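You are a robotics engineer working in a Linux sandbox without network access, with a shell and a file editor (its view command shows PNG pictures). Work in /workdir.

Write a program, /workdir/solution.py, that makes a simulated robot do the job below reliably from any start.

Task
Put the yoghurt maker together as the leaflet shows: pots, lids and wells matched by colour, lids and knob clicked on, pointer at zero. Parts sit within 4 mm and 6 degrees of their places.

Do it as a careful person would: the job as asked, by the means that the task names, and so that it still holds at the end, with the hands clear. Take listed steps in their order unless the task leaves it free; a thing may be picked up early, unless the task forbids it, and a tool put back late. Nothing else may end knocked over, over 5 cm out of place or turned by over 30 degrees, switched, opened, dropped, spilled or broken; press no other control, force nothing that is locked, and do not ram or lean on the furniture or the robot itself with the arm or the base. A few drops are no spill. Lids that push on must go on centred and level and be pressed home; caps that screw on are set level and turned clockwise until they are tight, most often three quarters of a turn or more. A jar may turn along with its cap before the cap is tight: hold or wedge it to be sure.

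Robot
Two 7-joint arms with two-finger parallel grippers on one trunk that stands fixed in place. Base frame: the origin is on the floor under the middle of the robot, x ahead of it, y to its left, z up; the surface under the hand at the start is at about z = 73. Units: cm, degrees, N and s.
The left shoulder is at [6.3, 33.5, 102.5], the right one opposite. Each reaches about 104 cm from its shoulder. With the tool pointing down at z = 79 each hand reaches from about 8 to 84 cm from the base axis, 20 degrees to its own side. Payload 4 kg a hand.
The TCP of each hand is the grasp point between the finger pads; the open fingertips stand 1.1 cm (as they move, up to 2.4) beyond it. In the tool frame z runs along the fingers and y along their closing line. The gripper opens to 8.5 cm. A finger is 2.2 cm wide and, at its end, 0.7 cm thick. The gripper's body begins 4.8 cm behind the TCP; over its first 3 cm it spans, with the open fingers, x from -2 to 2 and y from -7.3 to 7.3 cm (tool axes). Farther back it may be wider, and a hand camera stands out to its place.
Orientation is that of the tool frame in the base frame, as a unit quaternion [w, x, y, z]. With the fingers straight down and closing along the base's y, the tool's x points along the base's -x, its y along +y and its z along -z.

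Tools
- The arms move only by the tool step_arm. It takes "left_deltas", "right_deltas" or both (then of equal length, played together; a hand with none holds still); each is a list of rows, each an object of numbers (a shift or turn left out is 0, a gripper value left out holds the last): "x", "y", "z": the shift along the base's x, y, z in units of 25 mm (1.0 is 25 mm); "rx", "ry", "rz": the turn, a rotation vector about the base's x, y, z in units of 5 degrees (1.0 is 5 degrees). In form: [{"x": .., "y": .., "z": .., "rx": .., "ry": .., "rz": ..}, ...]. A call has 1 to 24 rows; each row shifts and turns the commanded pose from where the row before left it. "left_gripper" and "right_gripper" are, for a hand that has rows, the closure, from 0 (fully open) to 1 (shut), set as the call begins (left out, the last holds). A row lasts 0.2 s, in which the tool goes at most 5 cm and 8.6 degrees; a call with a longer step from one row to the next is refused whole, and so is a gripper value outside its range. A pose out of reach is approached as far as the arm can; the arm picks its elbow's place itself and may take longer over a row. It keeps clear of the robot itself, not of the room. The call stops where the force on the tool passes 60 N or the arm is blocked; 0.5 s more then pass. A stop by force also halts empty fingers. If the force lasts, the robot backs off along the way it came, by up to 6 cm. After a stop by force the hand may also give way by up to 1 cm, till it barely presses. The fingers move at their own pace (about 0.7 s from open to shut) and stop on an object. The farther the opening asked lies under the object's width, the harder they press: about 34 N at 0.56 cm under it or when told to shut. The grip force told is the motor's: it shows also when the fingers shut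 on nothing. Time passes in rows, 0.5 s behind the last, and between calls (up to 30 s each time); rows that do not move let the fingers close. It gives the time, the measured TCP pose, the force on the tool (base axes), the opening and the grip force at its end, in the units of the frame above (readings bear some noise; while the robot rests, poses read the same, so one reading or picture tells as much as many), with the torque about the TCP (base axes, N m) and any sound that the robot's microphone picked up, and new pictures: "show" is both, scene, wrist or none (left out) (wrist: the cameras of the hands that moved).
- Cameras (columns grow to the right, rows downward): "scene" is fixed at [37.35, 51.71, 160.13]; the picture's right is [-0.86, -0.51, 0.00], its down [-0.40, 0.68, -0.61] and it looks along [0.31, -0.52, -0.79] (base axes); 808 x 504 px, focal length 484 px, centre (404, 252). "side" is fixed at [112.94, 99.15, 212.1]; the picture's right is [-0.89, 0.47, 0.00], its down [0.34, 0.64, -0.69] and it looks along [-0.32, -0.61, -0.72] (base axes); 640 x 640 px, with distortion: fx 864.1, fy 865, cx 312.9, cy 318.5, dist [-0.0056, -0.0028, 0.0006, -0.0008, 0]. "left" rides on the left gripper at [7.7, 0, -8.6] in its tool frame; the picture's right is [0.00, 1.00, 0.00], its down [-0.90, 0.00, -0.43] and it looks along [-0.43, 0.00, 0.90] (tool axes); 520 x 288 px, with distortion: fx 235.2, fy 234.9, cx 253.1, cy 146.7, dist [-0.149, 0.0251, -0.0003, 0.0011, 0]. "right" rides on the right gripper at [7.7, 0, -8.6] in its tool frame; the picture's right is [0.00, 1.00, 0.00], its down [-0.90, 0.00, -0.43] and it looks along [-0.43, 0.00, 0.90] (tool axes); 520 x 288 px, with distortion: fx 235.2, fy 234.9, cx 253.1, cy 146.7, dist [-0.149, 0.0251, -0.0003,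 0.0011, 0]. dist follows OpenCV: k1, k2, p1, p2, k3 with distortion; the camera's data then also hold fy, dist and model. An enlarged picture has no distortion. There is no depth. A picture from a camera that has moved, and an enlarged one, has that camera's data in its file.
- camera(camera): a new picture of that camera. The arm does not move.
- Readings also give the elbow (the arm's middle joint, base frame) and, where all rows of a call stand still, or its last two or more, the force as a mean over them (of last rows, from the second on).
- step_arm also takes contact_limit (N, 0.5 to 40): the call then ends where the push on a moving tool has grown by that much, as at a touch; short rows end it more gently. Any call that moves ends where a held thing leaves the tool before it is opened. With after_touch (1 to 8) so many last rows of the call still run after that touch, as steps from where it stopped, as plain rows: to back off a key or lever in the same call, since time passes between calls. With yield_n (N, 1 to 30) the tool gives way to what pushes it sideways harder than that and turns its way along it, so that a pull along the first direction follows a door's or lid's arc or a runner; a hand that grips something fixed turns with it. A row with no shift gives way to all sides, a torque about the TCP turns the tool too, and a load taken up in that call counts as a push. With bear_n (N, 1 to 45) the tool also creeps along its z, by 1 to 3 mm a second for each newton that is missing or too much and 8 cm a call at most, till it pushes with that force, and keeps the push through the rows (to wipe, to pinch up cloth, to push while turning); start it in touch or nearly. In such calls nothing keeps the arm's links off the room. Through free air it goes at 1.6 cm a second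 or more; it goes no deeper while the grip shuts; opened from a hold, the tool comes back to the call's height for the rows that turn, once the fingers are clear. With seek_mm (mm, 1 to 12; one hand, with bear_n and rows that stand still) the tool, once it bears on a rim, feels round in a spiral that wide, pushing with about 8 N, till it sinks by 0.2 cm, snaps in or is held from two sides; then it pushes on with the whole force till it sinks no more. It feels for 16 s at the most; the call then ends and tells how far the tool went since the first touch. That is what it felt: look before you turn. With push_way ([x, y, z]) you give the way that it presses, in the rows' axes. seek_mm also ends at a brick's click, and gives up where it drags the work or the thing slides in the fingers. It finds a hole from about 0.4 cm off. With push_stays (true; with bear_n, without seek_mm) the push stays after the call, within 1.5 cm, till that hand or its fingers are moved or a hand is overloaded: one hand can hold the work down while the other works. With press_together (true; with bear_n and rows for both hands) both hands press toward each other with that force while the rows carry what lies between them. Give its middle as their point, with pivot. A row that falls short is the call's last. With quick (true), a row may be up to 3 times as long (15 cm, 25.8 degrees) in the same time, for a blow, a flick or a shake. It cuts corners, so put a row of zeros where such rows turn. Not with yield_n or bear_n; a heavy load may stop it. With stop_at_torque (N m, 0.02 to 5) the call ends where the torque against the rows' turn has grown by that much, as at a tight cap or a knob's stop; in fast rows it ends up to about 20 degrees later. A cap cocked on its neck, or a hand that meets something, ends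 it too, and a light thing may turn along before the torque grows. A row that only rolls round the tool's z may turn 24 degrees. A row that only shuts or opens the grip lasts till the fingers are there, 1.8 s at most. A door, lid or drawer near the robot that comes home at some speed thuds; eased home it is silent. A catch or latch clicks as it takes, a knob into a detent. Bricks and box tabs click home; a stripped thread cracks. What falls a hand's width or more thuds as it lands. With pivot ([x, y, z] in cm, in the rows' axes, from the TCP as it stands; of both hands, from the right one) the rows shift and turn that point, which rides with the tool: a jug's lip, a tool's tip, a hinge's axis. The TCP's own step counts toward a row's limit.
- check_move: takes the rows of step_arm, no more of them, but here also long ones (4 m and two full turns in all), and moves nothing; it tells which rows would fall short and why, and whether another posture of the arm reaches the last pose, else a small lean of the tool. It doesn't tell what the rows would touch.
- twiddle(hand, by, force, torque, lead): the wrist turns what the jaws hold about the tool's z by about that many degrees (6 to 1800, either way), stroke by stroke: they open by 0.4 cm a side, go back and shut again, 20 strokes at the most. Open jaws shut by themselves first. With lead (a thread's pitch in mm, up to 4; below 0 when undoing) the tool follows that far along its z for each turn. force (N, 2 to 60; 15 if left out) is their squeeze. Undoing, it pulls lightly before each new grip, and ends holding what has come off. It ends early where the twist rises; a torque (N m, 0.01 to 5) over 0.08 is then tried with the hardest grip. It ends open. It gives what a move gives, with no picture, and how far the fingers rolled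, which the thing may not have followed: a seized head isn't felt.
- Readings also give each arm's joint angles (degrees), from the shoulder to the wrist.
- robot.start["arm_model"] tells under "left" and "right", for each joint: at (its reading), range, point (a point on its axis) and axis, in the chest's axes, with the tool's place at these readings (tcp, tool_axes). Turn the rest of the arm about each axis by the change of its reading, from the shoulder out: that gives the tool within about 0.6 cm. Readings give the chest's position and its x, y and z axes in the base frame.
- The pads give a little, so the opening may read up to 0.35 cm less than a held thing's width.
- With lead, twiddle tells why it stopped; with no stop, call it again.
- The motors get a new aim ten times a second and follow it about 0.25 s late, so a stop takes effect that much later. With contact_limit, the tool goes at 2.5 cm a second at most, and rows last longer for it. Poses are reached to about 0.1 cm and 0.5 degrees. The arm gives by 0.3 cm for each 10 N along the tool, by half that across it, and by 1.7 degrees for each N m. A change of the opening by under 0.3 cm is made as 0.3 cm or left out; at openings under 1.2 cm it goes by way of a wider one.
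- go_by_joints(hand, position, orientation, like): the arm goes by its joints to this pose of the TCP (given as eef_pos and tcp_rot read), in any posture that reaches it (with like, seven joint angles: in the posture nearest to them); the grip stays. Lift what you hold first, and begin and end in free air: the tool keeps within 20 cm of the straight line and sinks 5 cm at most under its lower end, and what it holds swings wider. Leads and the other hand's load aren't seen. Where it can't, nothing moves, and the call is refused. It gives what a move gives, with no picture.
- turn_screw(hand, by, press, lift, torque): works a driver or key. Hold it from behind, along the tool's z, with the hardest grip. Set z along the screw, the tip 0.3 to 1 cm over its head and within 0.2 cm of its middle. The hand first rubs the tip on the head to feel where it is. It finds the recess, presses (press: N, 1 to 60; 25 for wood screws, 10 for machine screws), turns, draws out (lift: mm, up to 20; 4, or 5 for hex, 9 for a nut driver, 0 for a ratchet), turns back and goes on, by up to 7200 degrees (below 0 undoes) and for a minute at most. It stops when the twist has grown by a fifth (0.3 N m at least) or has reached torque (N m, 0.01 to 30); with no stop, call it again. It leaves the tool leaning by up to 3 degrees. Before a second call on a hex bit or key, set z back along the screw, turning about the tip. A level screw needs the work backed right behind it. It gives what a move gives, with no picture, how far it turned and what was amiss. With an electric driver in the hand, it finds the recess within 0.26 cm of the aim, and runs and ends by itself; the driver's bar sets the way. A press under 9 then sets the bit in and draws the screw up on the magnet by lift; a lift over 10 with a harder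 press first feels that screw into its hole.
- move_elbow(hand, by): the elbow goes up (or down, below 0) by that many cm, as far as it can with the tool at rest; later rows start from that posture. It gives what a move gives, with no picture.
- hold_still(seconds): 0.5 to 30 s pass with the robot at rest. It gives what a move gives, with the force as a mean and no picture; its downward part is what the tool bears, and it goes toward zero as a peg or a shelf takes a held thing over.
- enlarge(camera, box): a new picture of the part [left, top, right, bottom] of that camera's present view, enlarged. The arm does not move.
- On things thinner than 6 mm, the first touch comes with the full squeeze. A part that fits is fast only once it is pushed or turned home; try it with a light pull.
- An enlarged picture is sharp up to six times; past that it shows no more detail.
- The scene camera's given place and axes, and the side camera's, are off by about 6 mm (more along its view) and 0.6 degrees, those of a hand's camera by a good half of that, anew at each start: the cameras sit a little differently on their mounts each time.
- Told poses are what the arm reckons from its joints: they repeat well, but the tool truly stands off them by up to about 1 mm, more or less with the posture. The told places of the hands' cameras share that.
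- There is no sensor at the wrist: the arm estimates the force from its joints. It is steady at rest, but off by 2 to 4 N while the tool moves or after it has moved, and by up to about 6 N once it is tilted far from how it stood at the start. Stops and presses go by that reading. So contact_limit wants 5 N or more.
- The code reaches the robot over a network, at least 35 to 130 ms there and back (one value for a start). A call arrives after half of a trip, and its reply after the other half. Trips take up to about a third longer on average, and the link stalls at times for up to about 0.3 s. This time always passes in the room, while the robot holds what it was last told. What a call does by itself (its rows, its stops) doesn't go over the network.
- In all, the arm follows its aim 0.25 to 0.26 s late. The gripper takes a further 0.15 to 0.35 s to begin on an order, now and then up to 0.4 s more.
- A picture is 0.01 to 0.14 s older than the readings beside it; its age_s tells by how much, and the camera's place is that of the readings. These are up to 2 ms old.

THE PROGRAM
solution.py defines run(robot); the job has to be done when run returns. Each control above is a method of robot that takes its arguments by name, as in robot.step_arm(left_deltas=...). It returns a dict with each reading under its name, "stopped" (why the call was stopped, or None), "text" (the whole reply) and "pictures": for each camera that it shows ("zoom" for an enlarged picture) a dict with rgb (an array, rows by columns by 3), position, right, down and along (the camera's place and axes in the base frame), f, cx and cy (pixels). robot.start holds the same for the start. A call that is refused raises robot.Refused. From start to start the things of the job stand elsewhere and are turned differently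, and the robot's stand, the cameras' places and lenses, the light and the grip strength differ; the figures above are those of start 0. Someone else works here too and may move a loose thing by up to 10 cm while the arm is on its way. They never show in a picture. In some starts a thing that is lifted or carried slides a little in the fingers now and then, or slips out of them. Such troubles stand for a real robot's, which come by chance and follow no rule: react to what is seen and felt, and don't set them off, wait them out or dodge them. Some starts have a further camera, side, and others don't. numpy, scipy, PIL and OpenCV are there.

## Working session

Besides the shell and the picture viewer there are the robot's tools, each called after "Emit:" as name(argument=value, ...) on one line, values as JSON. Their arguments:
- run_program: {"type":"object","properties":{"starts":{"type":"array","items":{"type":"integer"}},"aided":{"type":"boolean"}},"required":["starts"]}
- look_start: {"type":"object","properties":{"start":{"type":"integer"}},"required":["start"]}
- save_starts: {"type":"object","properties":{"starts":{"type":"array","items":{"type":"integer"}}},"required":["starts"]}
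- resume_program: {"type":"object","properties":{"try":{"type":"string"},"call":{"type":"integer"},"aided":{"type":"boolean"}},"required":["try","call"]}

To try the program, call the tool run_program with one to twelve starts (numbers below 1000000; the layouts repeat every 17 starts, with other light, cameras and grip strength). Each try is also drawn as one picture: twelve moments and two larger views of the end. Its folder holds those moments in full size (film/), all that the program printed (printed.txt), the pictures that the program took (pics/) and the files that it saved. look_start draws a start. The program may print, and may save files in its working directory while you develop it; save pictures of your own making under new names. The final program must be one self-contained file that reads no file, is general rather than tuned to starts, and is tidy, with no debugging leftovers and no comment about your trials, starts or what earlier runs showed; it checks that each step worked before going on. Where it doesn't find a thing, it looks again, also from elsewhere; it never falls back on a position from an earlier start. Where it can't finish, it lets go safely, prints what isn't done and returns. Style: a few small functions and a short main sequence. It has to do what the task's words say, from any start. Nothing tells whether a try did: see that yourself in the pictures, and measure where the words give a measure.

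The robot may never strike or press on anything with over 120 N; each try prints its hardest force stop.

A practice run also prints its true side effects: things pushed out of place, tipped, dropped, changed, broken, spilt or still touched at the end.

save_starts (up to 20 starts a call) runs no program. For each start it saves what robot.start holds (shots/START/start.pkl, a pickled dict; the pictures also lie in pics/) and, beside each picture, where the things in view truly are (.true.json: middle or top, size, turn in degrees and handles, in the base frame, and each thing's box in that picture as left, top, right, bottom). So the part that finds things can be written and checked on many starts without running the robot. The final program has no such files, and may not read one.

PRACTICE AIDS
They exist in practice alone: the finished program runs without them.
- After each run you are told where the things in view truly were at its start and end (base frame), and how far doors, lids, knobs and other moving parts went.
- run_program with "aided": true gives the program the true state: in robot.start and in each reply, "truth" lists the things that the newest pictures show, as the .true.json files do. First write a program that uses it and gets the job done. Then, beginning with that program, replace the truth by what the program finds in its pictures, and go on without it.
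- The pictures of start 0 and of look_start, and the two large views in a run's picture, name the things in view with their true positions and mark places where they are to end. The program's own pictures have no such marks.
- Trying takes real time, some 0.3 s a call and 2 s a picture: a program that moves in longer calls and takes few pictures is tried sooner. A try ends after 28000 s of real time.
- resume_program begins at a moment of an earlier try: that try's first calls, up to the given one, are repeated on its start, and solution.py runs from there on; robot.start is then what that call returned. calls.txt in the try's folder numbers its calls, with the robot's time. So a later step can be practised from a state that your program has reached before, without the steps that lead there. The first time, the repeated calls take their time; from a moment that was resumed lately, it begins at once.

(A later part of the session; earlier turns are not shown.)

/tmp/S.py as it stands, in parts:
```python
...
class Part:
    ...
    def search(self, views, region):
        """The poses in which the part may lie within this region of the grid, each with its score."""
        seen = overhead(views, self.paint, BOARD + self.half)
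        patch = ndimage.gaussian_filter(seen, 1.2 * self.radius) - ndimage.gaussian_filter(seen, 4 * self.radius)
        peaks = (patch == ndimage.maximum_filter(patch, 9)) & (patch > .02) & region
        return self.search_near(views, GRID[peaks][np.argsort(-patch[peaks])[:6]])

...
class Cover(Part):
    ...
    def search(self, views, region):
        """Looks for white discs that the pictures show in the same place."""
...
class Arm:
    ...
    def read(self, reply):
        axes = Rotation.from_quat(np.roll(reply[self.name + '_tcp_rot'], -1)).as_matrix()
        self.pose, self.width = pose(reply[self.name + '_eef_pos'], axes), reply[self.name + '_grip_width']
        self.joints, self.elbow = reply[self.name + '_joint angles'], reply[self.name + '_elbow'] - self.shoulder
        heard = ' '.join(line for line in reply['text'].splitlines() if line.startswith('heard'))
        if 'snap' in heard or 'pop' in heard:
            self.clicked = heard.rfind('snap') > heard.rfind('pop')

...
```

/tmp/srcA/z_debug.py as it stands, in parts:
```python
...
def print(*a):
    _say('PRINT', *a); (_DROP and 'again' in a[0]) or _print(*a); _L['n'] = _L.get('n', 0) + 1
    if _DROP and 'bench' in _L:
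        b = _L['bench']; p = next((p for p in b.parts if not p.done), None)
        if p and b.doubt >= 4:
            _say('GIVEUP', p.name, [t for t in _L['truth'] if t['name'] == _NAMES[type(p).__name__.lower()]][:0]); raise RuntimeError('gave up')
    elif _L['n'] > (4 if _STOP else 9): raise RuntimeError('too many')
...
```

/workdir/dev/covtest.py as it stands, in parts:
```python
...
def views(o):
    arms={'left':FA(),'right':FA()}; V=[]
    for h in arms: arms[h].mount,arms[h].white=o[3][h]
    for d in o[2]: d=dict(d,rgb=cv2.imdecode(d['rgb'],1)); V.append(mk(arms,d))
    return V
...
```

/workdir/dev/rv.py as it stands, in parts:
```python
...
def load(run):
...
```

```bash
cd /workdir/dev; python - <<'E'
import pickle,numpy as np
def seq(run,name,xy,first=0,n=12):
    L=pickle.load(open(f'/workdir/runs/{run}/views.pkl','rb')); last=None; k=0
    for v in L:
        if v['call']<first: continue
        ts=[t for t in v['truth'] if np.hypot(t['centre'][0]-xy[0],t['centre'][1]-xy[1])<1.5 and t['name'] in('yoghurt pot','pot lid')]
        s=[(t['name'][-3:],t['centre'],t['yaw'],t['tilt']) for t in ts]
        if s!=last and len(s)==2 and k<n: print(v['call'],v['tag'],s); last=s; k+=1; T=ts
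    print(T[-1])
seq('041_start29','red',(67.5,3.5),540); seq('041_start24','purple',(54.6,-2.4),890)
E
cd ../runs; grep -B6 'press_home .*lid' 0[0-4]*/log.txt | grep -v 041_start29 | grep -E "w 0.0|press_home" | cut -c1-170 | head -40
```

```text
548 ('inspect', 'red lid') [('pot', [67.4, 3.6, 80.5], 75.0, 0), ('lid', [67.4, 3.6, 83.7], 145.0, 0)]
566 ('pick', 'red lid') [('pot', [67.5, 3.6, 80.5], 75.0, 0), ('lid', [67.5, 3.6, 83.7], 145.0, 0)]
583 ('inspect', 'red lid') [('pot', [67.4, 3.5, 80.5], 59.0, 0), ('lid', [67.4, 3.5, 83.7], 129.0, 0)]
601 ('pick', 'red lid') [('pot', [67.5, 3.5, 80.5], 59.0, 0), ('lid', [67.5, 3.5, 83.7], 129.0, 0)]
616 ('inspect', 'red lid') [('pot', [67.5, 3.5, 80.5], 60.0, 0), ('lid', [67.5, 3.5, 83.7], 131.0, 0)]
648 ('inspect', 'red lid') [('pot', [67.5, 3.5, 80.5], 61.0, 0), ('lid', [67.5, 3.5, 83.7], 133.0, 0)]
664 ('pick', 'red lid') [('pot', [67.6, 3.5, 80.5], 61.0, 0), ('lid', [67.5, 3.5, 83.7], 133.0, 0)]
680 ('inspect', 'red lid') [('pot', [67.6, 3.5, 80.5], 61.0, 0), ('lid', [67.5, 3.5, 83.7], 134.0, 0)]
697 ('pick', 'red lid') [('pot', [67.6, 3.5, 80.5], 61.0, 0), ('lid', [67.6, 3.5, 83.7], 134.0, 0)]
712 ('inspect', 'red lid') [('pot', [67.6, 3.5, 80.5], 62.0, 0), ('lid', [67.6, 3.5, 83.7], 135.0, 0)]
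747 ('inspect', 'red lid') [('pot', [67.6, 3.5, 80.5], 77.0, 0), ('lid', [67.6, 3.6, 83.7], 151.0, 0)]
764 ('pick', 'red lid') [('pot', [67.6, 3.5, 80.5], 78.0, 0), ('lid', [67.6, 3.5, 83.7], 151.0, 0)]
{'name': 'pot lid', 'centre': [67.6, 3.5, 83.7], 'size': [5.7, 5.7, 1.4], 'yaw': 151.0, 'tilt': 0, 'foot_top_z': [82.9, 84.4]}
903 ('inspect', 'purple lid') [('pot', [54.7, -2.4, 80.5], -89.0, 0), ('lid', [54.7, -2.4, 83.7], -175.0, 0)]
{'name': 'pot lid', 'centre': [54.7, -2.4, 83.7], 'size': [5.7, 5.7, 1.4], 'yaw': -175.0, 'tilt': 0, 'foot_top_z': [82.9, 84.4]}
014_start3/log.txt-[326   657]       right {'contact_limit': 8} [49.67, -2.56, 86.75] w 0.0 F [-0.0, -0.0, 1.0] [] stopped in row 7 (right hand): the force on the tool ch
014_start3/log.txt-[327   659]       right {'bear_n': 40} [49.69, -2.54, 86.57] w 0.0 F [-10.0, -6.0, 41.0] ['heard: snap'] 
014_start3/log.txt:[328   660] press_home purple lid [0.06, -0.03, 0.1] clicked True best 0.00 cpu 0.1
015_start17/log.txt-[266   502]       right {'contact_limit': 8} [72.3, -17.17, 86.73] w 0.0 F [-1.0, -0.0, 3.0] [] the force on the tool changed by as much
015_start17/log.txt-[267   503]       right {'bear_n': 40} [72.34, -17.2, 86.54] w 0.0 F [-12.0, -2.0, 37.0] ['heard: snap'] 
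015_start17/log.txt:[268   504] press_home green lid [0.04, 0.18, 0.07] clicked True best 0.00 cpu 0.1
015_start17/log.txt-[302   559]       right {'contact_limit': 8} [72.54, -8.99, 86.95] w 0.0 F [-1.0, 0.0, 3.0] [] the force on the tool changed by as much
015_start17/log.txt-[303   561]       right {'bear_n': 40} [72.62, -8.97, 86.8] w 0.0 F [-12.0, -5.0, 38.0] ['heard: snap'] 
015_start17/log.txt:[304   562] press_home yellow lid [0.02, 0.12, 0.09] clicked True best 0.00 cpu 0.1
015_start17/log.txt-[338   613]       right {'contact_limit': 8} [72.59, -0.92, 86.94] w 0.0 F [0.0, 0.0, 2.0] ['heard: snap'] the force on the tool changed by as much
015_start17/log.txt:[340   616] press_home red lid [0.04, 0.15, 0.05] clicked True best 0.00 cpu 0.1
015_start17/log.txt-[624  1069]       right {'contact_limit': 8} [64.56, -17.25, 86.74] w 0.0 F [0.0, -1.0, 1.0] [] the force on the tool changed by as much
015_start17/log.txt-[625  1071]       right {'bear_n': 40} [64.64, -17.23, 86.57] w 0.0 F [-14.0, -4.0, 40.0] ['heard: snap'] 
015_start17/log.txt:[626  1072] press_home purple lid [0.08, 0.15, 0.06] clicked True best 0.00 cpu 0.1
015_start17/log.txt-[664  1151]       right {'contact_limit': 8} [64.49, -9.46, 86.61] w 0.0 F [-0.0, 1.0, 3.0] [] the force on the tool changed by as much
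015_start17/log.txt:[666  1154] press_home orange lid [0.13, -0.05, -0.06] clicked True best 0.00 cpu 0.1
015_start17/log.txt-[701  1208]       left {'contact_limit': 8} [64.6, -1.46, 86.76] w 0.0 F [-0.0, -1.0, 2.0] [] the force on the tool changed by as much
015_start17/log.txt-[702  1210]       left {'bear_n': 40} [64.62, -1.49, 86.58] w 0.0 F [-11.0, 6.0, 37.0] ['heard: snap'] 
015_start17/log.txt:[703  1211] press_home blue lid [0.16, -0.08, 0.06] clicked True best 0.00 cpu 0.1
015_start21/log.txt-[276   516]       right {'contact_limit': 8} [67.5, -2.69, 86.75] w 0.0 F [1.0, -1.0, 2.0] [] the force on the tool changed by as much
015_start21/log.txt-[277   518]       right {'bear_n': 40} [67.55, -2.61, 86.57] w 0.0 F [-10.0, -6.0, 38.0] ['heard: snap'] 
015_start21/log.txt:[278   519] press_home green lid [-0.11, -0.05, -0.04] clicked True best 0.00 cpu 0.1
015_start21/log.txt-[314   576]       left {'contact_limit': 8} [67.63, 5.37, 86.71] w 0.0 F [-1.0, -1.0, 0.0] [] the force on the tool changed by as much
015_start21/log.txt-[315   577]       left {'bear_n': 40} [67.61, 5.34, 86.51] w 0.0 F [-13.0, 7.0, 37.0] ['heard: snap'] 
015_start21/log.txt:[316   578] press_home yellow lid [0.08, 0.03, 0.13] clicked True best 0.00 cpu 0.1
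015_start21/log.txt-[454   791]       right {'contact_limit': 8} [59.77, -2.63, 86.75] w 0.0 F [1.0, 0.0, 2.0] [] the force on the tool changed by as much
015_start21/log.txt-[455   793]       right {'bear_n': 40} [59.81, -2.63, 86.58] w 0.0 F [-10.0, -8.0, 39.0] ['heard: snap'] 
015_start21/log.txt:[456   794] press_home purple lid [0.09, -0.01, 0.08] clicked True best 0.00 cpu 0.1
015_start21/log.txt-[504   900]       left {'contact_limit': 8} [59.57, 5.38, 86.7] w 0.0 F [-0.0, 1.0, 0.0] [] the force on the tool changed by as much
015_start21/log.txt-[505   901]       left {'bear_n': 40} [59.62, 5.32, 86.53] w 0.0 F [-12.0, 7.0, 38.0] ['heard: snap'] 
015_start21/log.txt:[506   902] press_home orange lid [-0.17, -0.0, -0.01] clicked True best 0.00 cpu 0.1
015_start25/log.txt-[196   355]       right {'contact_limit': 8} [62.22, -2.38, 86.72] w 0.0 F [1.0, 0.0, 1.0] [] the force on the tool changed by as much
015_start25/log.txt-[197   357]       right {'bear_n': 40} [62.26, -2.4, 86.52] w 0.0 F [-9.0, -8.0, 38.0] ['heard: snap'] 
015_start25/log.txt:[198   358] press_home green lid [-0.02, 0.08, 0.12] clicked True best 0.00 cpu 0.1
015_start25/log.txt-[234   413]       left {'contact_limit': 8} [62.24, 5.53, 86.76] w 0.0 F [-2.0, -1.0, 0.0] [] the force on the tool changed by as much
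015_start25/log.txt-[235   415]       left {'bear_n': 40} [62.32, 5.49, 86.56] w 0.0 F [-13.0, 4.0, 38.0] ['heard: snap'] 
015_start25/log.txt:[236   416] press_home yellow lid [-0.06, 0.06, 0.1] clicked True best 0.00 cpu 0.1
015_start25/log.txt-[273   468]       left {'contact_limit': 8} [62.34, 13.45, 86.73] w 0.0 F [-0.0, 0.0, 0.0] [] the force on the tool changed by as much
015_start25/log.txt:[275   471] press_home red lid [0.05, -0.03, 0.02] clicked True best 0.00 cpu 0.1
015_start27/log.txt-[170   324]       left {'contact_limit': 8} [72.84, 2.32, 86.91] w 0.0 F [2.0, -0.0, 1.0] ['heard: snap'] the force on the tool changed by as much
```

```bash
cd /workdir/dev; cat > lidz.py <<'E'
import pickle,glob,os,re,sys,collections
for d in sorted(glob.glob('/workdir/runs/0*')):
    if not os.path.exists(d+'/views.pkl') or not os.path.exists(d+'/log.txt'): continue
    try: L=pickle.load(open(d+'/views.pkl','rb'))
    except Exception: continue
    last={}
    for v in L:
        for t in v.get('truth') or []:
            if t['name']=='pot lid' and 83<t['centre'][2]<84.2: last[round(t['centre'][0]/3.9),round(t['centre'][1]/4)]=t['centre']
    log=open(d+'/log.txt').read().splitlines()
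    odd=[l[:110] for l in log if 'snap' in l and 'bear_n' not in l]
    z=[c for c in last.values() if c[2]!=83.5]
    if odd or z: print(os.path.basename(d),z,*odd,sep='\n   ')
E
python lidz.py | cut -c1-150 | head -70
```

```text
015_start17
   [[72.5, -1.4, 83.7]]
   [338   613]       right {'contact_limit': 8} [72.59, -0.92, 86.94] w 0.0 F [0.0, 0.0, 2.0] ['heard: snap'] the
   [653  1132]       left {} [64.5, -9.22, 85.18] w 7.15 F [1.0, -1.0, -0.0] ['heard: snap'] 
   [769  1318]       right {'contact_limit': 28} [56.89, -16.91, 79.83] w 2.95 F [-9.0, -2.0, 22.0] ['heard: snap
015_start21
   []
   [340   616]       left {'contact_limit': 28} [67.44, 13.29, 85.15] w 5.68 F [-6.0, 3.0, 19.0] ['heard: snap'] 
   [531   955]       left {'contact_limit': 28} [59.62, 13.49, 85.03] w 5.68 F [-6.0, -2.0, 26.0] ['heard: snap']
   [604  1072]       right {'contact_limit': 28} [52.04, -1.99, 79.81] w 2.96 F [-3.0, -1.0, 18.0] ['heard: snap'
015_start25
   [[62.4, 13.4, 83.7]]
   [263   454]       left {} [62.4, 13.47, 84.84] w 7.15 F [-1.0, 0.0, 0.0] ['heard: snap'] 
015_start27
   [[72.5, 2.4, 83.7]]
   [170   324]       left {'contact_limit': 8} [72.84, 2.32, 86.91] w 0.0 F [2.0, -0.0, 1.0] ['heard: snap'] the 
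   [196   378]       left {'contact_limit': 28} [72.41, 10.76, 85.13] w 5.67 F [-7.0, -1.0, 23.0] ['heard: snap']
022_start34
   []
   [382   709]       left {} [64.73, -9.56, 85.24] w 7.08 F [1.0, 1.0, 1.0] ['heard: snap'] 
022_start37
   [[57.4, 13.6, 83.7]]
   [173   324]       right {} [57.59, 13.79, 84.89] w 7.09 F [0.0, 0.0, -2.0] ['heard: snap'] 
022_start44
   [[64.7, 10.5, 83.7]]
   [321   568]       left {} [64.78, 10.48, 84.54] w 7.18 F [-1.0, -1.0, 0.0] ['heard: snap'] 
022_start48
   [[59.7, 5.6, 83.7]]
   [365   692]       left {} [59.91, 5.49, 84.96] w 7.16 F [-0.0, 0.0, 1.0] ['heard: snap'] 
025_start55
   []
   [173   295]       left {} [68.36, 4.61, 86.64] w 0.0 F [-3.0, -1.0, 12.0] ['heard: snap'] 
025_start58
   []
   [280   478]       right {} [54.76, -2.27, 83.66] w 7.12 F [-1.0, -1.0, 0.0] ['heard: snap'] 
028_start50
   []
   [154   595]       right {} [57.88, -3.09, 84.41] w 7.16 F [-1.0, 1.0, 2.0] ['heard: snap'] 
032_start63
   []
   [563   785]       left {'contact_limit': 8} [51.77, -12.09, 80.0] w 2.97 F [0.0, -3.0, 3.0] ['heard: snap'] th
034_start98
   []
   [210   290]       right {'contact_limit': 8} [62.62, -2.32, 85.05] w 5.68 F [0.0, -0.0, -2.0] ['heard: snap'] 
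041_start24
   [[54.7, -2.4, 83.7]]
   [897  1303]       right {} [54.85, -2.26, 83.14] w 7.12 F [0.0, 2.0, -1.0] ['heard: snap'] 
041_start28
   []
   [541   843]       left {} [57.54, 8.53, 86.68] w 0.0 F [-0.0, 2.0, 9.0] ['heard: snap'] 
041_start29
   [[67.7, 3.4, 83.7]]
   [556   846]       left {'contact_limit': 8} [67.37, 3.7, 86.73] w 0.0 F [1.0, 2.0, 2.0] ['heard: snap'] the fo
```

```bash
cd /workdir/runs; python - <<'E'
import glob,re,collections,numpy as np
# how each in-grip press went: which press clicked, and how far the tool sank
res=collections.Counter(); rows=[]
for d in sorted(glob.glob('02[5-9]*')+glob.glob('03*')+glob.glob('04*')):
    try: L=open(d+'/log.txt').read().splitlines()
    except: continue
    for i,l in enumerate(L):
        m=re.search(r'seat (\w+ lid|knob) \[(.*?)\] clicked (\w+)',l)
        if not m: continue
        j=i-1; blk=[]
        while re.search(r'\]       (left|right)',L[j]): blk.insert(0,L[j]); j-=1
        how=[re.search(r'\{(.*?)\}',b).group(1) for b in blk if 'snap' in b]
        res[(m[1][-3:],tuple(how))]+=1
        z=float(m[2].split(',')[2])
        if z<-.5 or m[3]=='False' or how!=["'bear_n': 25"]: rows.append((d,m[1],z,m[3],how))
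for k,v in res.most_common(): print(k,v)
for r in rows:
    if r[0]!='041_start29' and r[1]!='knob': print(r)
E
```

```text
('lid', ("'bear_n': 25",)) 251
('lid', ("'bear_n': 28",)) 89
('nob', ("'bear_n': 25",)) 61
('lid', ()) 57
('lid', ('',)) 3
('nob', ("'contact_limit': 8",)) 1
('lid', ("'contact_limit': 8",)) 1
('025_start52', 'red lid', -1.41, 'True', ["'bear_n': 28"])
('025_start52', 'purple lid', -0.63, 'True', ["'bear_n': 28"])
('025_start52', 'blue lid', -1.38, 'False', [])
('025_start53', 'red lid', -1.09, 'True', ["'bear_n': 28"])
('025_start53', 'blue lid', -1.2, 'True', ["'bear_n': 28"])
('025_start54', 'green lid', -1.18, 'True', ["'bear_n': 28"])
('025_start54', 'yellow lid', -2.02, 'True', ["'bear_n': 28"])
('025_start54', 'red lid', -1.84, 'True', ["'bear_n': 28"])
('025_start54', 'blue lid', -0.72, 'True', ["'bear_n': 25"])
('025_start55', 'green lid', -0.77, 'True', ["'bear_n': 28"])
('025_start55', 'yellow lid', -0.74, 'False', [])
('025_start55', 'purple lid', -1.8, 'False', [])
('025_start55', 'orange lid', -0.07, 'False', [])
('025_start55', 'blue lid', 0.03, 'False', [])
('025_start56', 'green lid', 0.27, 'False', [])
('025_start56', 'yellow lid', 0.29, 'False', [])
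('025_start58', 'red lid', -1.48, 'True', ["'bear_n': 28"])
('025_start58', 'purple lid', -1.38, 'True', [''])
('025_start58', 'blue lid', -1.31, 'False', [])
('025_start59', 'blue lid', 0.01, 'False', [])
('025_start60', 'green lid', -1.12, 'False', [])
('025_start60', 'yellow lid', -1.05, 'True', ["'bear_n': 28"])
('025_start60', 'red lid', -1.04, 'False', [])
('025_start60', 'purple lid', -0.98, 'True', ["'bear_n': 28"])
('025_start60', 'blue lid', -1.27, 'False', [])
('025_start61', 'red lid', -2.41, 'True', ["'bear_n': 28"])
('025_start61', 'purple lid', -1.0, 'True', ["'bear_n': 28"])
('025_start61', 'orange lid', -1.73, 'True', ["'bear_n': 28"])
('025_start61', 'blue lid', -0.57, 'True', ["'bear_n': 25"])
('025_start62', 'yellow lid', -0.84, 'True', ["'bear_n': 28"])
('025_start62', 'red lid', -0.83, 'False', [])
('025_start62', 'orange lid', -1.34, 'True', ["'bear_n': 28"])
('028_start50', 'green lid', -0.75, 'True', [''])
('029_start39', 'green lid', -0.95, 'True', ["'bear_n': 28"])
('031_start49', 'green lid', -0.39, 'True', ["'bear_n': 28"])
('032_start63', 'purple lid', -0.47, 'False', [])
('032_start63', 'orange lid', 0.02, 'True', ["'bear_n': 28"])
('032_start65', 'orange lid', -1.18, 'True', ["'bear_n': 28"])
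('032_start65', 'blue lid', -1.56, 'False', [])
('032_start66', 'green lid', -1.19, 'True', ["'bear_n': 28"])
('032_start66', 'purple lid', -1.41, 'True', ["'bear_n': 28"])
('032_start66', 'orange lid', -1.66, 'True', ["'bear_n': 28"])
('032_start67', 'red lid', -1.34, 'True', ["'bear_n': 28"])
('032_start67', 'orange lid', -0.41, 'False', [])
('032_start68', 'yellow lid', -0.98, 'True', ["'bear_n': 28"])
('032_start68', 'red lid', -0.84, 'True', ["'bear_n': 28"])
('032_start69', 'red lid', -1.84, 'True', ["'bear_n': 28"])
('032_start69', 'purple lid', -1.19, 'True', ["'bear_n': 28"])
('032_start69', 'blue lid', -1.11, 'False', [])
('032_start70', 'yellow lid', -1.63, 'True', ["'bear_n': 28"])
('032_start70', 'red lid', -1.29, 'True', ["'bear_n': 28"])
('032_start70', 'purple lid', -1.27, 'True', ["'bear_n': 28"])
('032_start70', 'blue lid', -1.22, 'True', ["'bear_n': 28"])
('032_start71', 'green lid', -1.16, 'True', ["'bear_n': 28"])
('032_start71', 'yellow lid', -1.28, 'True', ["'bear_n': 28"])
('032_start71', 'blue lid', -1.36, 'True', ["'bear_n': 28"])
('032_start72', 'yellow lid', -1.49, 'True', ["'bear_n': 28"])
('032_start72', 'red lid', -1.59, 'False', [])
('032_start72', 'purple lid', -0.67, 'True', ["'bear_n': 28"])
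('032_start72', 'blue lid', -1.29, 'False', [])
('032_start73', 'purple lid', -1.36, 'True', ["'bear_n': 28"])
('032_start76', 'yellow lid', -0.9, 'True', ["'bear_n': 28"])
('032_start76', 'purple lid', -1.05, 'True', ["'bear_n': 28"])
('032_start76', 'blue lid', -0.57, 'True', ["'bear_n': 25"])
('033_start14', 'blue lid', -0.6, 'False', [])
('033_start15', 'green lid', -0.63, 'True', ["'bear_n': 25"])
('033_start15', 'red lid', -1.33, 'False', [])
('033_start15', 'purple lid', -2.05, 'True', ["'bear_n': 28"])
('033_start15', 'orange lid', -1.2, 'True', ["'bear_n': 28"])
('033_start15', 'blue lid', -1.24, 'False', [])
('033_start16', 'green lid', -0.55, 'True', ["'bear_n': 25"])
('033_start16', 'yellow lid', -1.01, 'False', [])
('033_start16', 'orange lid', -0.35, 'False', [])
('033_start16', 'blue lid', -1.29, 'True', ["'bear_n': 28"])
('033_start6', 'red lid', -1.35, 'False', [])
('033_start6', 'purple lid', -1.2, 'True', ["'bear_n': 28"])
('033_start6', 'blue lid', -1.36, 'True', ["'bear_n': 28"])
('033_start7', 'purple lid', -1.73, 'False', [])
('033_start7', 'blue lid', -1.38, 'True', ["'bear_n': 28"])
('034_start100', 'purple lid', -1.02, 'True', ["'bear_n': 28"])
('034_start100', 'orange lid', -0.74, 'True', ["'bear_n': 28"])
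('034_start85', 'orange lid', 0.38, 'False', [])
('034_start89', 'yellow lid', -1.16, 'True', ["'bear_n': 28"])
('034_start89', 'purple lid', -1.62, 'True', ["'bear_n': 28"])
('034_start90', 'yellow lid', -0.99, 'True', ["'bear_n': 28"])
('034_start90', 'red lid', -1.43, 'True', ["'bear_n': 28"])
('034_start90', 'purple lid', -1.38, 'False', [])
('034_start90', 'orange lid', -0.87, 'False', [])
('034_start90', 'blue lid', -1.29, 'True', ["'bear_n': 28"])
('034_start92', 'red lid', -0.63, 'True', ["'bear_n': 25"])
('034_start92', 'purple lid', -1.44, 'True', ["'bear_n': 28"])
('034_start92', 'blue lid', -1.39, 'True', ["'bear_n': 28"])
('034_start93', 'yellow lid', -0.95, 'True', ["'bear_n': 28"])
('034_start93', 'purple lid', -0.62, 'True', ["'bear_n': 28"])
('034_start93', 'orange lid', -0.67, 'True', ["'bear_n': 28"])
('034_start93', 'blue lid', -1.36, 'True', ["'bear_n': 28"])
('034_start95', 'green lid', -0.95, 'True', ["'bear_n': 28"])
('034_start95', 'red lid', -0.99, 'True', ["'bear_n': 28"])
('034_start95', 'purple lid', -0.76, 'False', [])
('034_start95', 'orange lid', -1.03, 'True', ["'bear_n': 28"])
('034_start95', 'blue lid', -1.03, 'True', ["'bear_n': 28"])
('034_start98', 'green lid', 0.0, 'True', ["'contact_limit': 8"])
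('034_start98', 'red lid', -0.66, 'True', ["'bear_n': 25"])
('034_start98', 'orange lid', -2.0, 'True', ["'bear_n': 28"])
('034_start98', 'blue lid', -0.63, 'True', ["'bear_n': 25"])
('039_start20259', 'yellow lid', -0.56, 'False', [])
('039_start20259', 'red lid', -0.91, 'True', ["'bear_n': 28"])
('039_start206', 'yellow lid', -0.58, 'True', ["'bear_n': 28"])
('039_start206', 'red lid', -0.91, 'True', ["'bear_n': 28"])
('039_start206', 'purple lid', -0.81, 'True', ["'bear_n': 28"])
('039_start206', 'blue lid', -1.12, 'True', ["'bear_n': 28"])
('039_start207', 'yellow lid', 0.12, 'False', [])
('039_start209', 'purple lid', -1.11, 'True', ["'bear_n': 28"])
('039_start209', 'orange lid', -1.21, 'True', ["'bear_n': 28"])
('039_start212', 'yellow lid', -0.99, 'False', [])
('039_start212', 'purple lid', -0.95, 'True', ["'bear_n': 28"])
('039_start212', 'orange lid', -0.39, 'True', ["'bear_n': 28"])
('039_start212', 'blue lid', -1.22, 'False', [])
('039_start228', 'red lid', -1.26, 'True', ["'bear_n': 28"])
('039_start228', 'purple lid', -1.31, 'True', ["'bear_n': 28"])
('039_start228', 'blue lid', -0.85, 'True', ["'bear_n': 28"])
('039_start245', 'red lid', -0.71, 'True', ["'bear_n': 28"])
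('039_start245', 'orange lid', 0.32, 'False', [])
('039_start500271', 'purple lid', -1.24, 'True', ["'bear_n': 28"])
('039_start60263', 'purple lid', -1.28, 'True', ["'bear_n': 28"])
('039_start60263', 'orange lid', -0.91, 'True', ["'bear_n': 28"])
('039_start60263', 'blue lid', -1.26, 'True', ["'bear_n': 28"])
('039_start96', 'red lid', 0.18, 'False', [])
('041_start18', 'orange lid', 0.36, 'False', [])
('041_start23', 'purple lid', -0.5, 'False', [])
('041_start23', 'orange lid', -0.02, 'False', [])
('041_start23', 'blue lid', -0.97, 'True', ["'bear_n': 28"])
('041_start24', 'red lid', -1.09, 'True', ["'bear_n': 28"])
('041_start24', 'purple lid', -2.03, 'True', [''])
('041_start24', 'blue lid', -1.49, 'False', [])
('041_start26', 'yellow lid', -1.61, 'True', ["'bear_n': 28"])
('041_start26', 'purple lid', -1.36, 'True', ["'bear_n': 28"])
('041_start26', 'blue lid', -1.25, 'True', ["'bear_n': 28"])
('041_start28', 'red lid', -0.14, 'False', [])
('041_start31', 'green lid', -0.7, 'True', ["'bear_n': 25"])
('041_start31', 'yellow lid', -1.15, 'True', ["'bear_n': 28"])
('041_start31', 'orange lid', -1.1, 'True', ["'bear_n': 28"])
('041_start31', 'blue lid', -1.87, 'False', [])
```

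```bash
cd /workdir; ls; ls src dev; cat dev/build.sh; wc -l src/*; cat src/f_steps.py
```

```text
dev
pics
runs
shots
solution.py
src
start0
dev:
base.py
build.sh
collect.py
covseat.py
covset.py
covtest.py
covtest2.py
covtest3.py
covtest4.py
cross.py
data.py
exp_lib.py
fk.py
geo.py
insptest.py
lastv.py
lg.py
lg2.sh
lidface.py
lidset.py
lidz.py
lietest.py
lietest2.py
mock.py
mont.py
mv.py
off.py
per.py
pix.pkl
pix.py
plantest.py
plantest2.py
plantest3.py
rv.py
scores.py
src_v1
src_v2
src_v3
src_v4
src_v5
src_v6
survtest.py
survtest2.py
t1.py
t2.py
truth.pkl
viz.py
why.py

src:
a_head.py
b_see.py
c_parts.py
d_arm.py
e_plan.py
f_steps.py
z_debug.py
#!/bin/sh
# build.sh [final | drop P]
cd /workdir
if [ "$1" = final ]; then cat src/[a-y]_*.py > solution.py; else cat src/[a-z]_*.py > solution.py; fi
if [ "$1" = drop ]; then sed -i "s/^_DROP = 0/_DROP = $2/" solution.py; fi
if [ "$1" = stop ]; then sed -i "s/^_STOP = None/_STOP = '$2'/" solution.py; fi
python -c "import ast;ast.parse(open('solution.py').read())" && wc -l solution.py
  120 src/a_head.py
  173 src/b_see.py
  255 src/c_parts.py
  156 src/d_arm.py
  172 src/e_plan.py
  252 src/f_steps.py
  120 src/z_debug.py
 1248 total
# ---------------------------------------------------------------- the steps

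def scan(bench, arm):
    """Pictures of this arm's side of the table; after setbacks they are taken from elsewhere."""
    bench.use(arm)
    arm.rise()
    arm.grip(8.5)
    views, side, shift = [], np.sign(arm.shoulder[1]), bench.random.uniform(0, min(3 * bench.doubt, 6), 3)
    for x, y, lean in ((46, 40, 0), (61, 40, 25), (61, 22, 25), (61, 4, 25), (46, 4, 10), (46, 22, 0)):
        arm.travel(pose(shift * [1, -side, 0] + (x, side * y, 104), frame(heading(0) * lean, 5 * side * shift[2])))
        views.append(arm.look())
    return views


def learn_maker(bench):
    """Finds the maker and tunes both hand cameras on its wells; gives the pictures of the table."""
    table, found = [], []
    for arm in bench.arms:
        views = scan(bench, arm)
        table += views
        maker, close = find_maker(table), []
        centre = maker[:3, 3]
        out, reach = bearing(centre - arm.shoulder), np.linalg.norm((centre - arm.shoulder)[:2])
        for aside, roll, distance in ((-20, -45, 22), (0, -85, 11), (0, 85, 11), (20, 45, 22)):
            axes = frame(heading(out) * np.interp(reach, [40, 85], [0, 40]) + heading(out + 90) * aside, out + roll)
            arm.travel(pose(centre - distance * axes[:, 2], axes))
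            close.append(arm.look(centre, 10))
        found.append(calibrate(arm, maker, views + close))
    bench.maker = pose(np.mean(found, 0)[:3, 3]) @ spin(bearing(np.mean(found, 0)[:3, 0]))
    return table


def recheck_maker(bench):
    """Notes where the maker stands if it has been shifted; gives the pictures of the table."""
    views = [view for arm in sorted(bench.arms, key=lambda arm: arm is not bench.busy) for view in scan(bench, arm)]
    with contextlib.suppress(Setback):
        maker = find_maker(views)
        if np.linalg.norm((maker - bench.maker) @ [*SHAFT, 1]) > .3:
            bench.maker = maker
    return views


def survey(bench):
    """Looks over the whole table and finds the maker and all parts that aren't seated yet."""
    views = learn_maker(bench) if bench.maker is None else recheck_maker(bench)
    x, y, _ = np.moveaxis(local(bench.maker, GRID), -1, 0)
    region, options = (x > EDGE - 2) & (np.abs(y) < -WALL) & ((x < LEAFLET[0] + 3) | (y < 0) | (y > 30)), []
    for part in bench.parts:
        if part.done or part.clicked:
            part.pose = bench.seats(part)[0]
            continue
        for match, T in [*part.search(views, region), (.3, part.pose)]:
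            if match > .2 and T is not None:
                misses = sum(np.linalg.norm(T[:3, 3] - spot) < 2 for spot in part.misses)
                options.append(((match + .15 * isinstance(part, Lid)) / 2 ** misses, part, T))
        part.pose = None
    for _, part, T in sorted(options, key=score, reverse=True):
        if part.pose is None and not any(part.clashes(T, other) for other in bench.parts):
            part.pose = T


def inspect(bench, part):
    """Looks closely at the part from two sides and renews its pose."""
    if part.pose is None:
        raise Setback('it is not in sight')
    arm, tools = bench.plan_looks(part)
    bench.use(arm)
    views = []
    for tool in sorted(tools, key=arm.miss):
        arm.travel(tool, 2)
        if arm.width < 8:
            arm.grip(8.5)
        views.append(arm.look(part.pose[:3, 3], 16 if isinstance(part, Cover) else 1.5 * part.radius + 2.5))
    match, T = part.measure(views)
    if match < .3:
        part.lose('it is not where it was')
    part.pose, home = T, bench.seats(part)[0]
    if isinstance(part, Cover) and np.linalg.norm((T - home)[:3, 3]) < .9:
        part.pose = pose(T[:3, 3], home[:3, :3])  # down around the tray it has no room to turn or lean


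def pick(bench, arm, part, tool):
    """Takes a last look from just above the part and grips it."""
    bench.use(arm)
    arm.travel(tool, .4)
    arm.grip(part.opening)
    hover = raised(tool, 3.3 + part.half)
    if arm.lower(hover):
        raise Setback('something is in the way')
    arm.settle(hover, .2)
    view = arm.look(part.pose[:3, 3], part.radius + 3)
    match, T = part.fit_edges(part.pose, [view], basis_in(part.pose, np.eye(3)[:2]))
    if match < .3 - .1 * bench.doubt or np.linalg.norm((T - part.pose)[:3, 3]) > .7:
        part.lose('it has moved')
    if arm.lower(tool) and arm.miss(tool) > .5:
        raise Setback('the fingers met something')
    arm.settle(tool, .15)
    arm.grip(0)
    if abs(arm.width - 2 * part.radius + .05) > .35:
        arm.grip(part.opening)
        part.lose('the grip missed it')
    held = np.linalg.inv(arm.pose) @ part.pose
    axis = held[:3, 2]
    arm.held = pose(held[:3, 3] * [1, 0, 1], swing(axis, axis * [1, 0, 1]) @ held[:3, :3])
    arm.part, arm.clicked = part, part.clicked


def let_go(arm):
    part = arm.part
    part.pose = arm.pose @ arm.held
    arm.grip(part.opening)
    arm.rise()
    part.clicked = arm.clicked and part.snaps


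def click_on(arm):
    """Presses the held part home, if it is one that clicks, and lets go."""
    for force in (25, 28):
        if arm.part.snaps and not arm.clicked:
            arm.press(force)
    let_go(arm)


def seat(bench, arm):
    """Lowers the held part into its seat and feels for the seat where it catches."""
    part, tool = arm.part, bench.plan_place(arm, bench.seats(arm.part))
    arm.travel(tool, .3)
    if not arm.lower(raised(tool, 3)):
        arm.settle(raised(tool, 3))
        if not arm.lower(raised(tool, -1.5)):
            if part.under:
                part.under.done = False
            raise Setback('there is nothing under it')
    for options in ({}, {'seek_mm': 6}, {'seek_mm': 6}):
        if part.slack < (arm.pose - tool)[2, 3] < 2.6 and not arm.clicked:
            arm.press(10, **options)
    if (arm.pose - tool)[2, 3] > part.slack + .3 and not arm.clicked:
        raise Setback('it does not go into its seat')
    click_on(arm)


def set_aside(bench, arm):
    """Sets the held part down on a free spot, upright if the grip allows."""
    rests, costs = bench.rests(arm.part)
    tool = bench.plan_place(arm, rests @ np.linalg.inv(square_up(arm.held, np.eye(3)[1])) @ arm.held, costs)
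    arm.travel(tool, .3)
    arm.lower(raised(tool, -1))
    if (arm.pose - tool)[2, 3] > 1:
        raise Setback('the spot is not free')
    let_go(arm)


def touch(bench, part, spot, depth):
    """Lowers the shut fingertips on the spot, or this far past it; gives the arm and how far it went past."""
    arm, tool = bench.plan_touch(part, spot)
    bench.use(arm)
    arm.travel(tool, .15)
    arm.grip(0)
    arm.lower(raised(tool, -depth), stride=.2)
    return arm, (tool - arm.pose)[2, 3]


def drag(bench, part):
    """Drags the part with the fingertips toward the side with the most room."""
    way, centre = bench.plan_drag(part), part.pose[:3, 3]
    rise = centre[2] - part.lowest(centre, part.pose[:3, 2])
    arm, _ = touch(bench, part, centre - .5 * part.radius * way + rise * UP, 1 + rise)
    arm.press(6, [{'x': .1 * float(way[0]), 'y': .1 * float(way[1])}] * 18, yield_n=10)
    arm.rise()


def transfer(bench, part):
    """Takes the part to its seat or to a spot that gives a better grip; one that stays hemmed in is dragged clear."""
    try:
        arm, tool, direct = bench.plan_grip(part, bench.seats(part)[0])
    except Setback:
        if bench.doubt > 1:
            drag(bench, part)
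        raise
    pick(bench, arm, part, tool)
    (seat if direct else set_aside)(bench, arm)


def dial(bench, knob, twist):
    """Turns the knob on its shaft toward zero."""
    goal = knob.pose @ spin(np.clip(-twist, -45, 45))
    arm, tool, _ = bench.plan_grip(knob, goal)
    pick(bench, arm, knob, tool)
    arm.move(goal @ np.linalg.inv(arm.held))
    click_on(arm)


def press_home(bench, part):
    """Presses a part that lies on its seat home with the shut fingertips; tells whether it clicked."""
    arm, past = touch(bench, part, apply(part.pose, part.half * UP), 1)
    arm.clicked = False
    if abs(past) > .8:
        raise Setback('the fingertips did not meet it')
    for force in (30, 40, 40):
        if not arm.clicked:
            arm.press(force)
    arm.rise()
    part.clicked = arm.clicked
    return part.clicked


def recover(bench):
    """Frees the hands: sets down what they hold, if need be right where they are."""
    for arm in bench.arms:
        for _ in range(3):
            with contextlib.suppress(Setback):
                if arm.part:
                    set_aside(bench, arm)
        with contextlib.suppress(Setback, arm.robot.Refused):
            if arm.part:
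                arm.lower(raised(arm.pose, TABLE - arm.pose[2, 3]))
                let_go(arm)
            arm.rise()


def advance(bench, part):
    """Looks at the part and takes it a step nearer to its seat; it is done once a look shows it seated."""
    inspect(bench, part)
    placed, twist = bench.misfit(part)
    if placed and abs(twist) < 4 and part.clicked == part.snaps:
        part.pose, part.done, bench.doubt = bench.seats(part)[0], True, 0
    elif placed and abs(twist) >= 4 and part.snaps:
        dial(bench, part, twist)
    elif part.clicked:
        raise Setback('it is not seen where it clicked')
    elif not (placed and part.snaps and press_home(bench, part)):
        transfer(bench, part)


def run(robot):
    bench, rounds, lost = Bench(robot), collections.Counter(), True
    while (part := next((part for part in bench.parts if not part.done), None)) and rounds[part] < 16:
        rounds[part] += 1
        try:
            if lost or part.pose is None:
                survey(bench)
            lost = False
            advance(bench, part)
        except (Setback, robot.Refused) as reason:
            print(f'{part.name}: {reason}; looking again')
            lost, bench.doubt = True, bench.doubt + 1
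            recover(bench)
    for arm in bench.arms:
        with contextlib.suppress(Setback, robot.Refused):
            arm.travel(arm.home)
    missing = [part.name for part in bench.parts if not part.done]
    print('Not done: ' + ', '.join(missing) if missing else 'The yoghurt maker is put together.')
```

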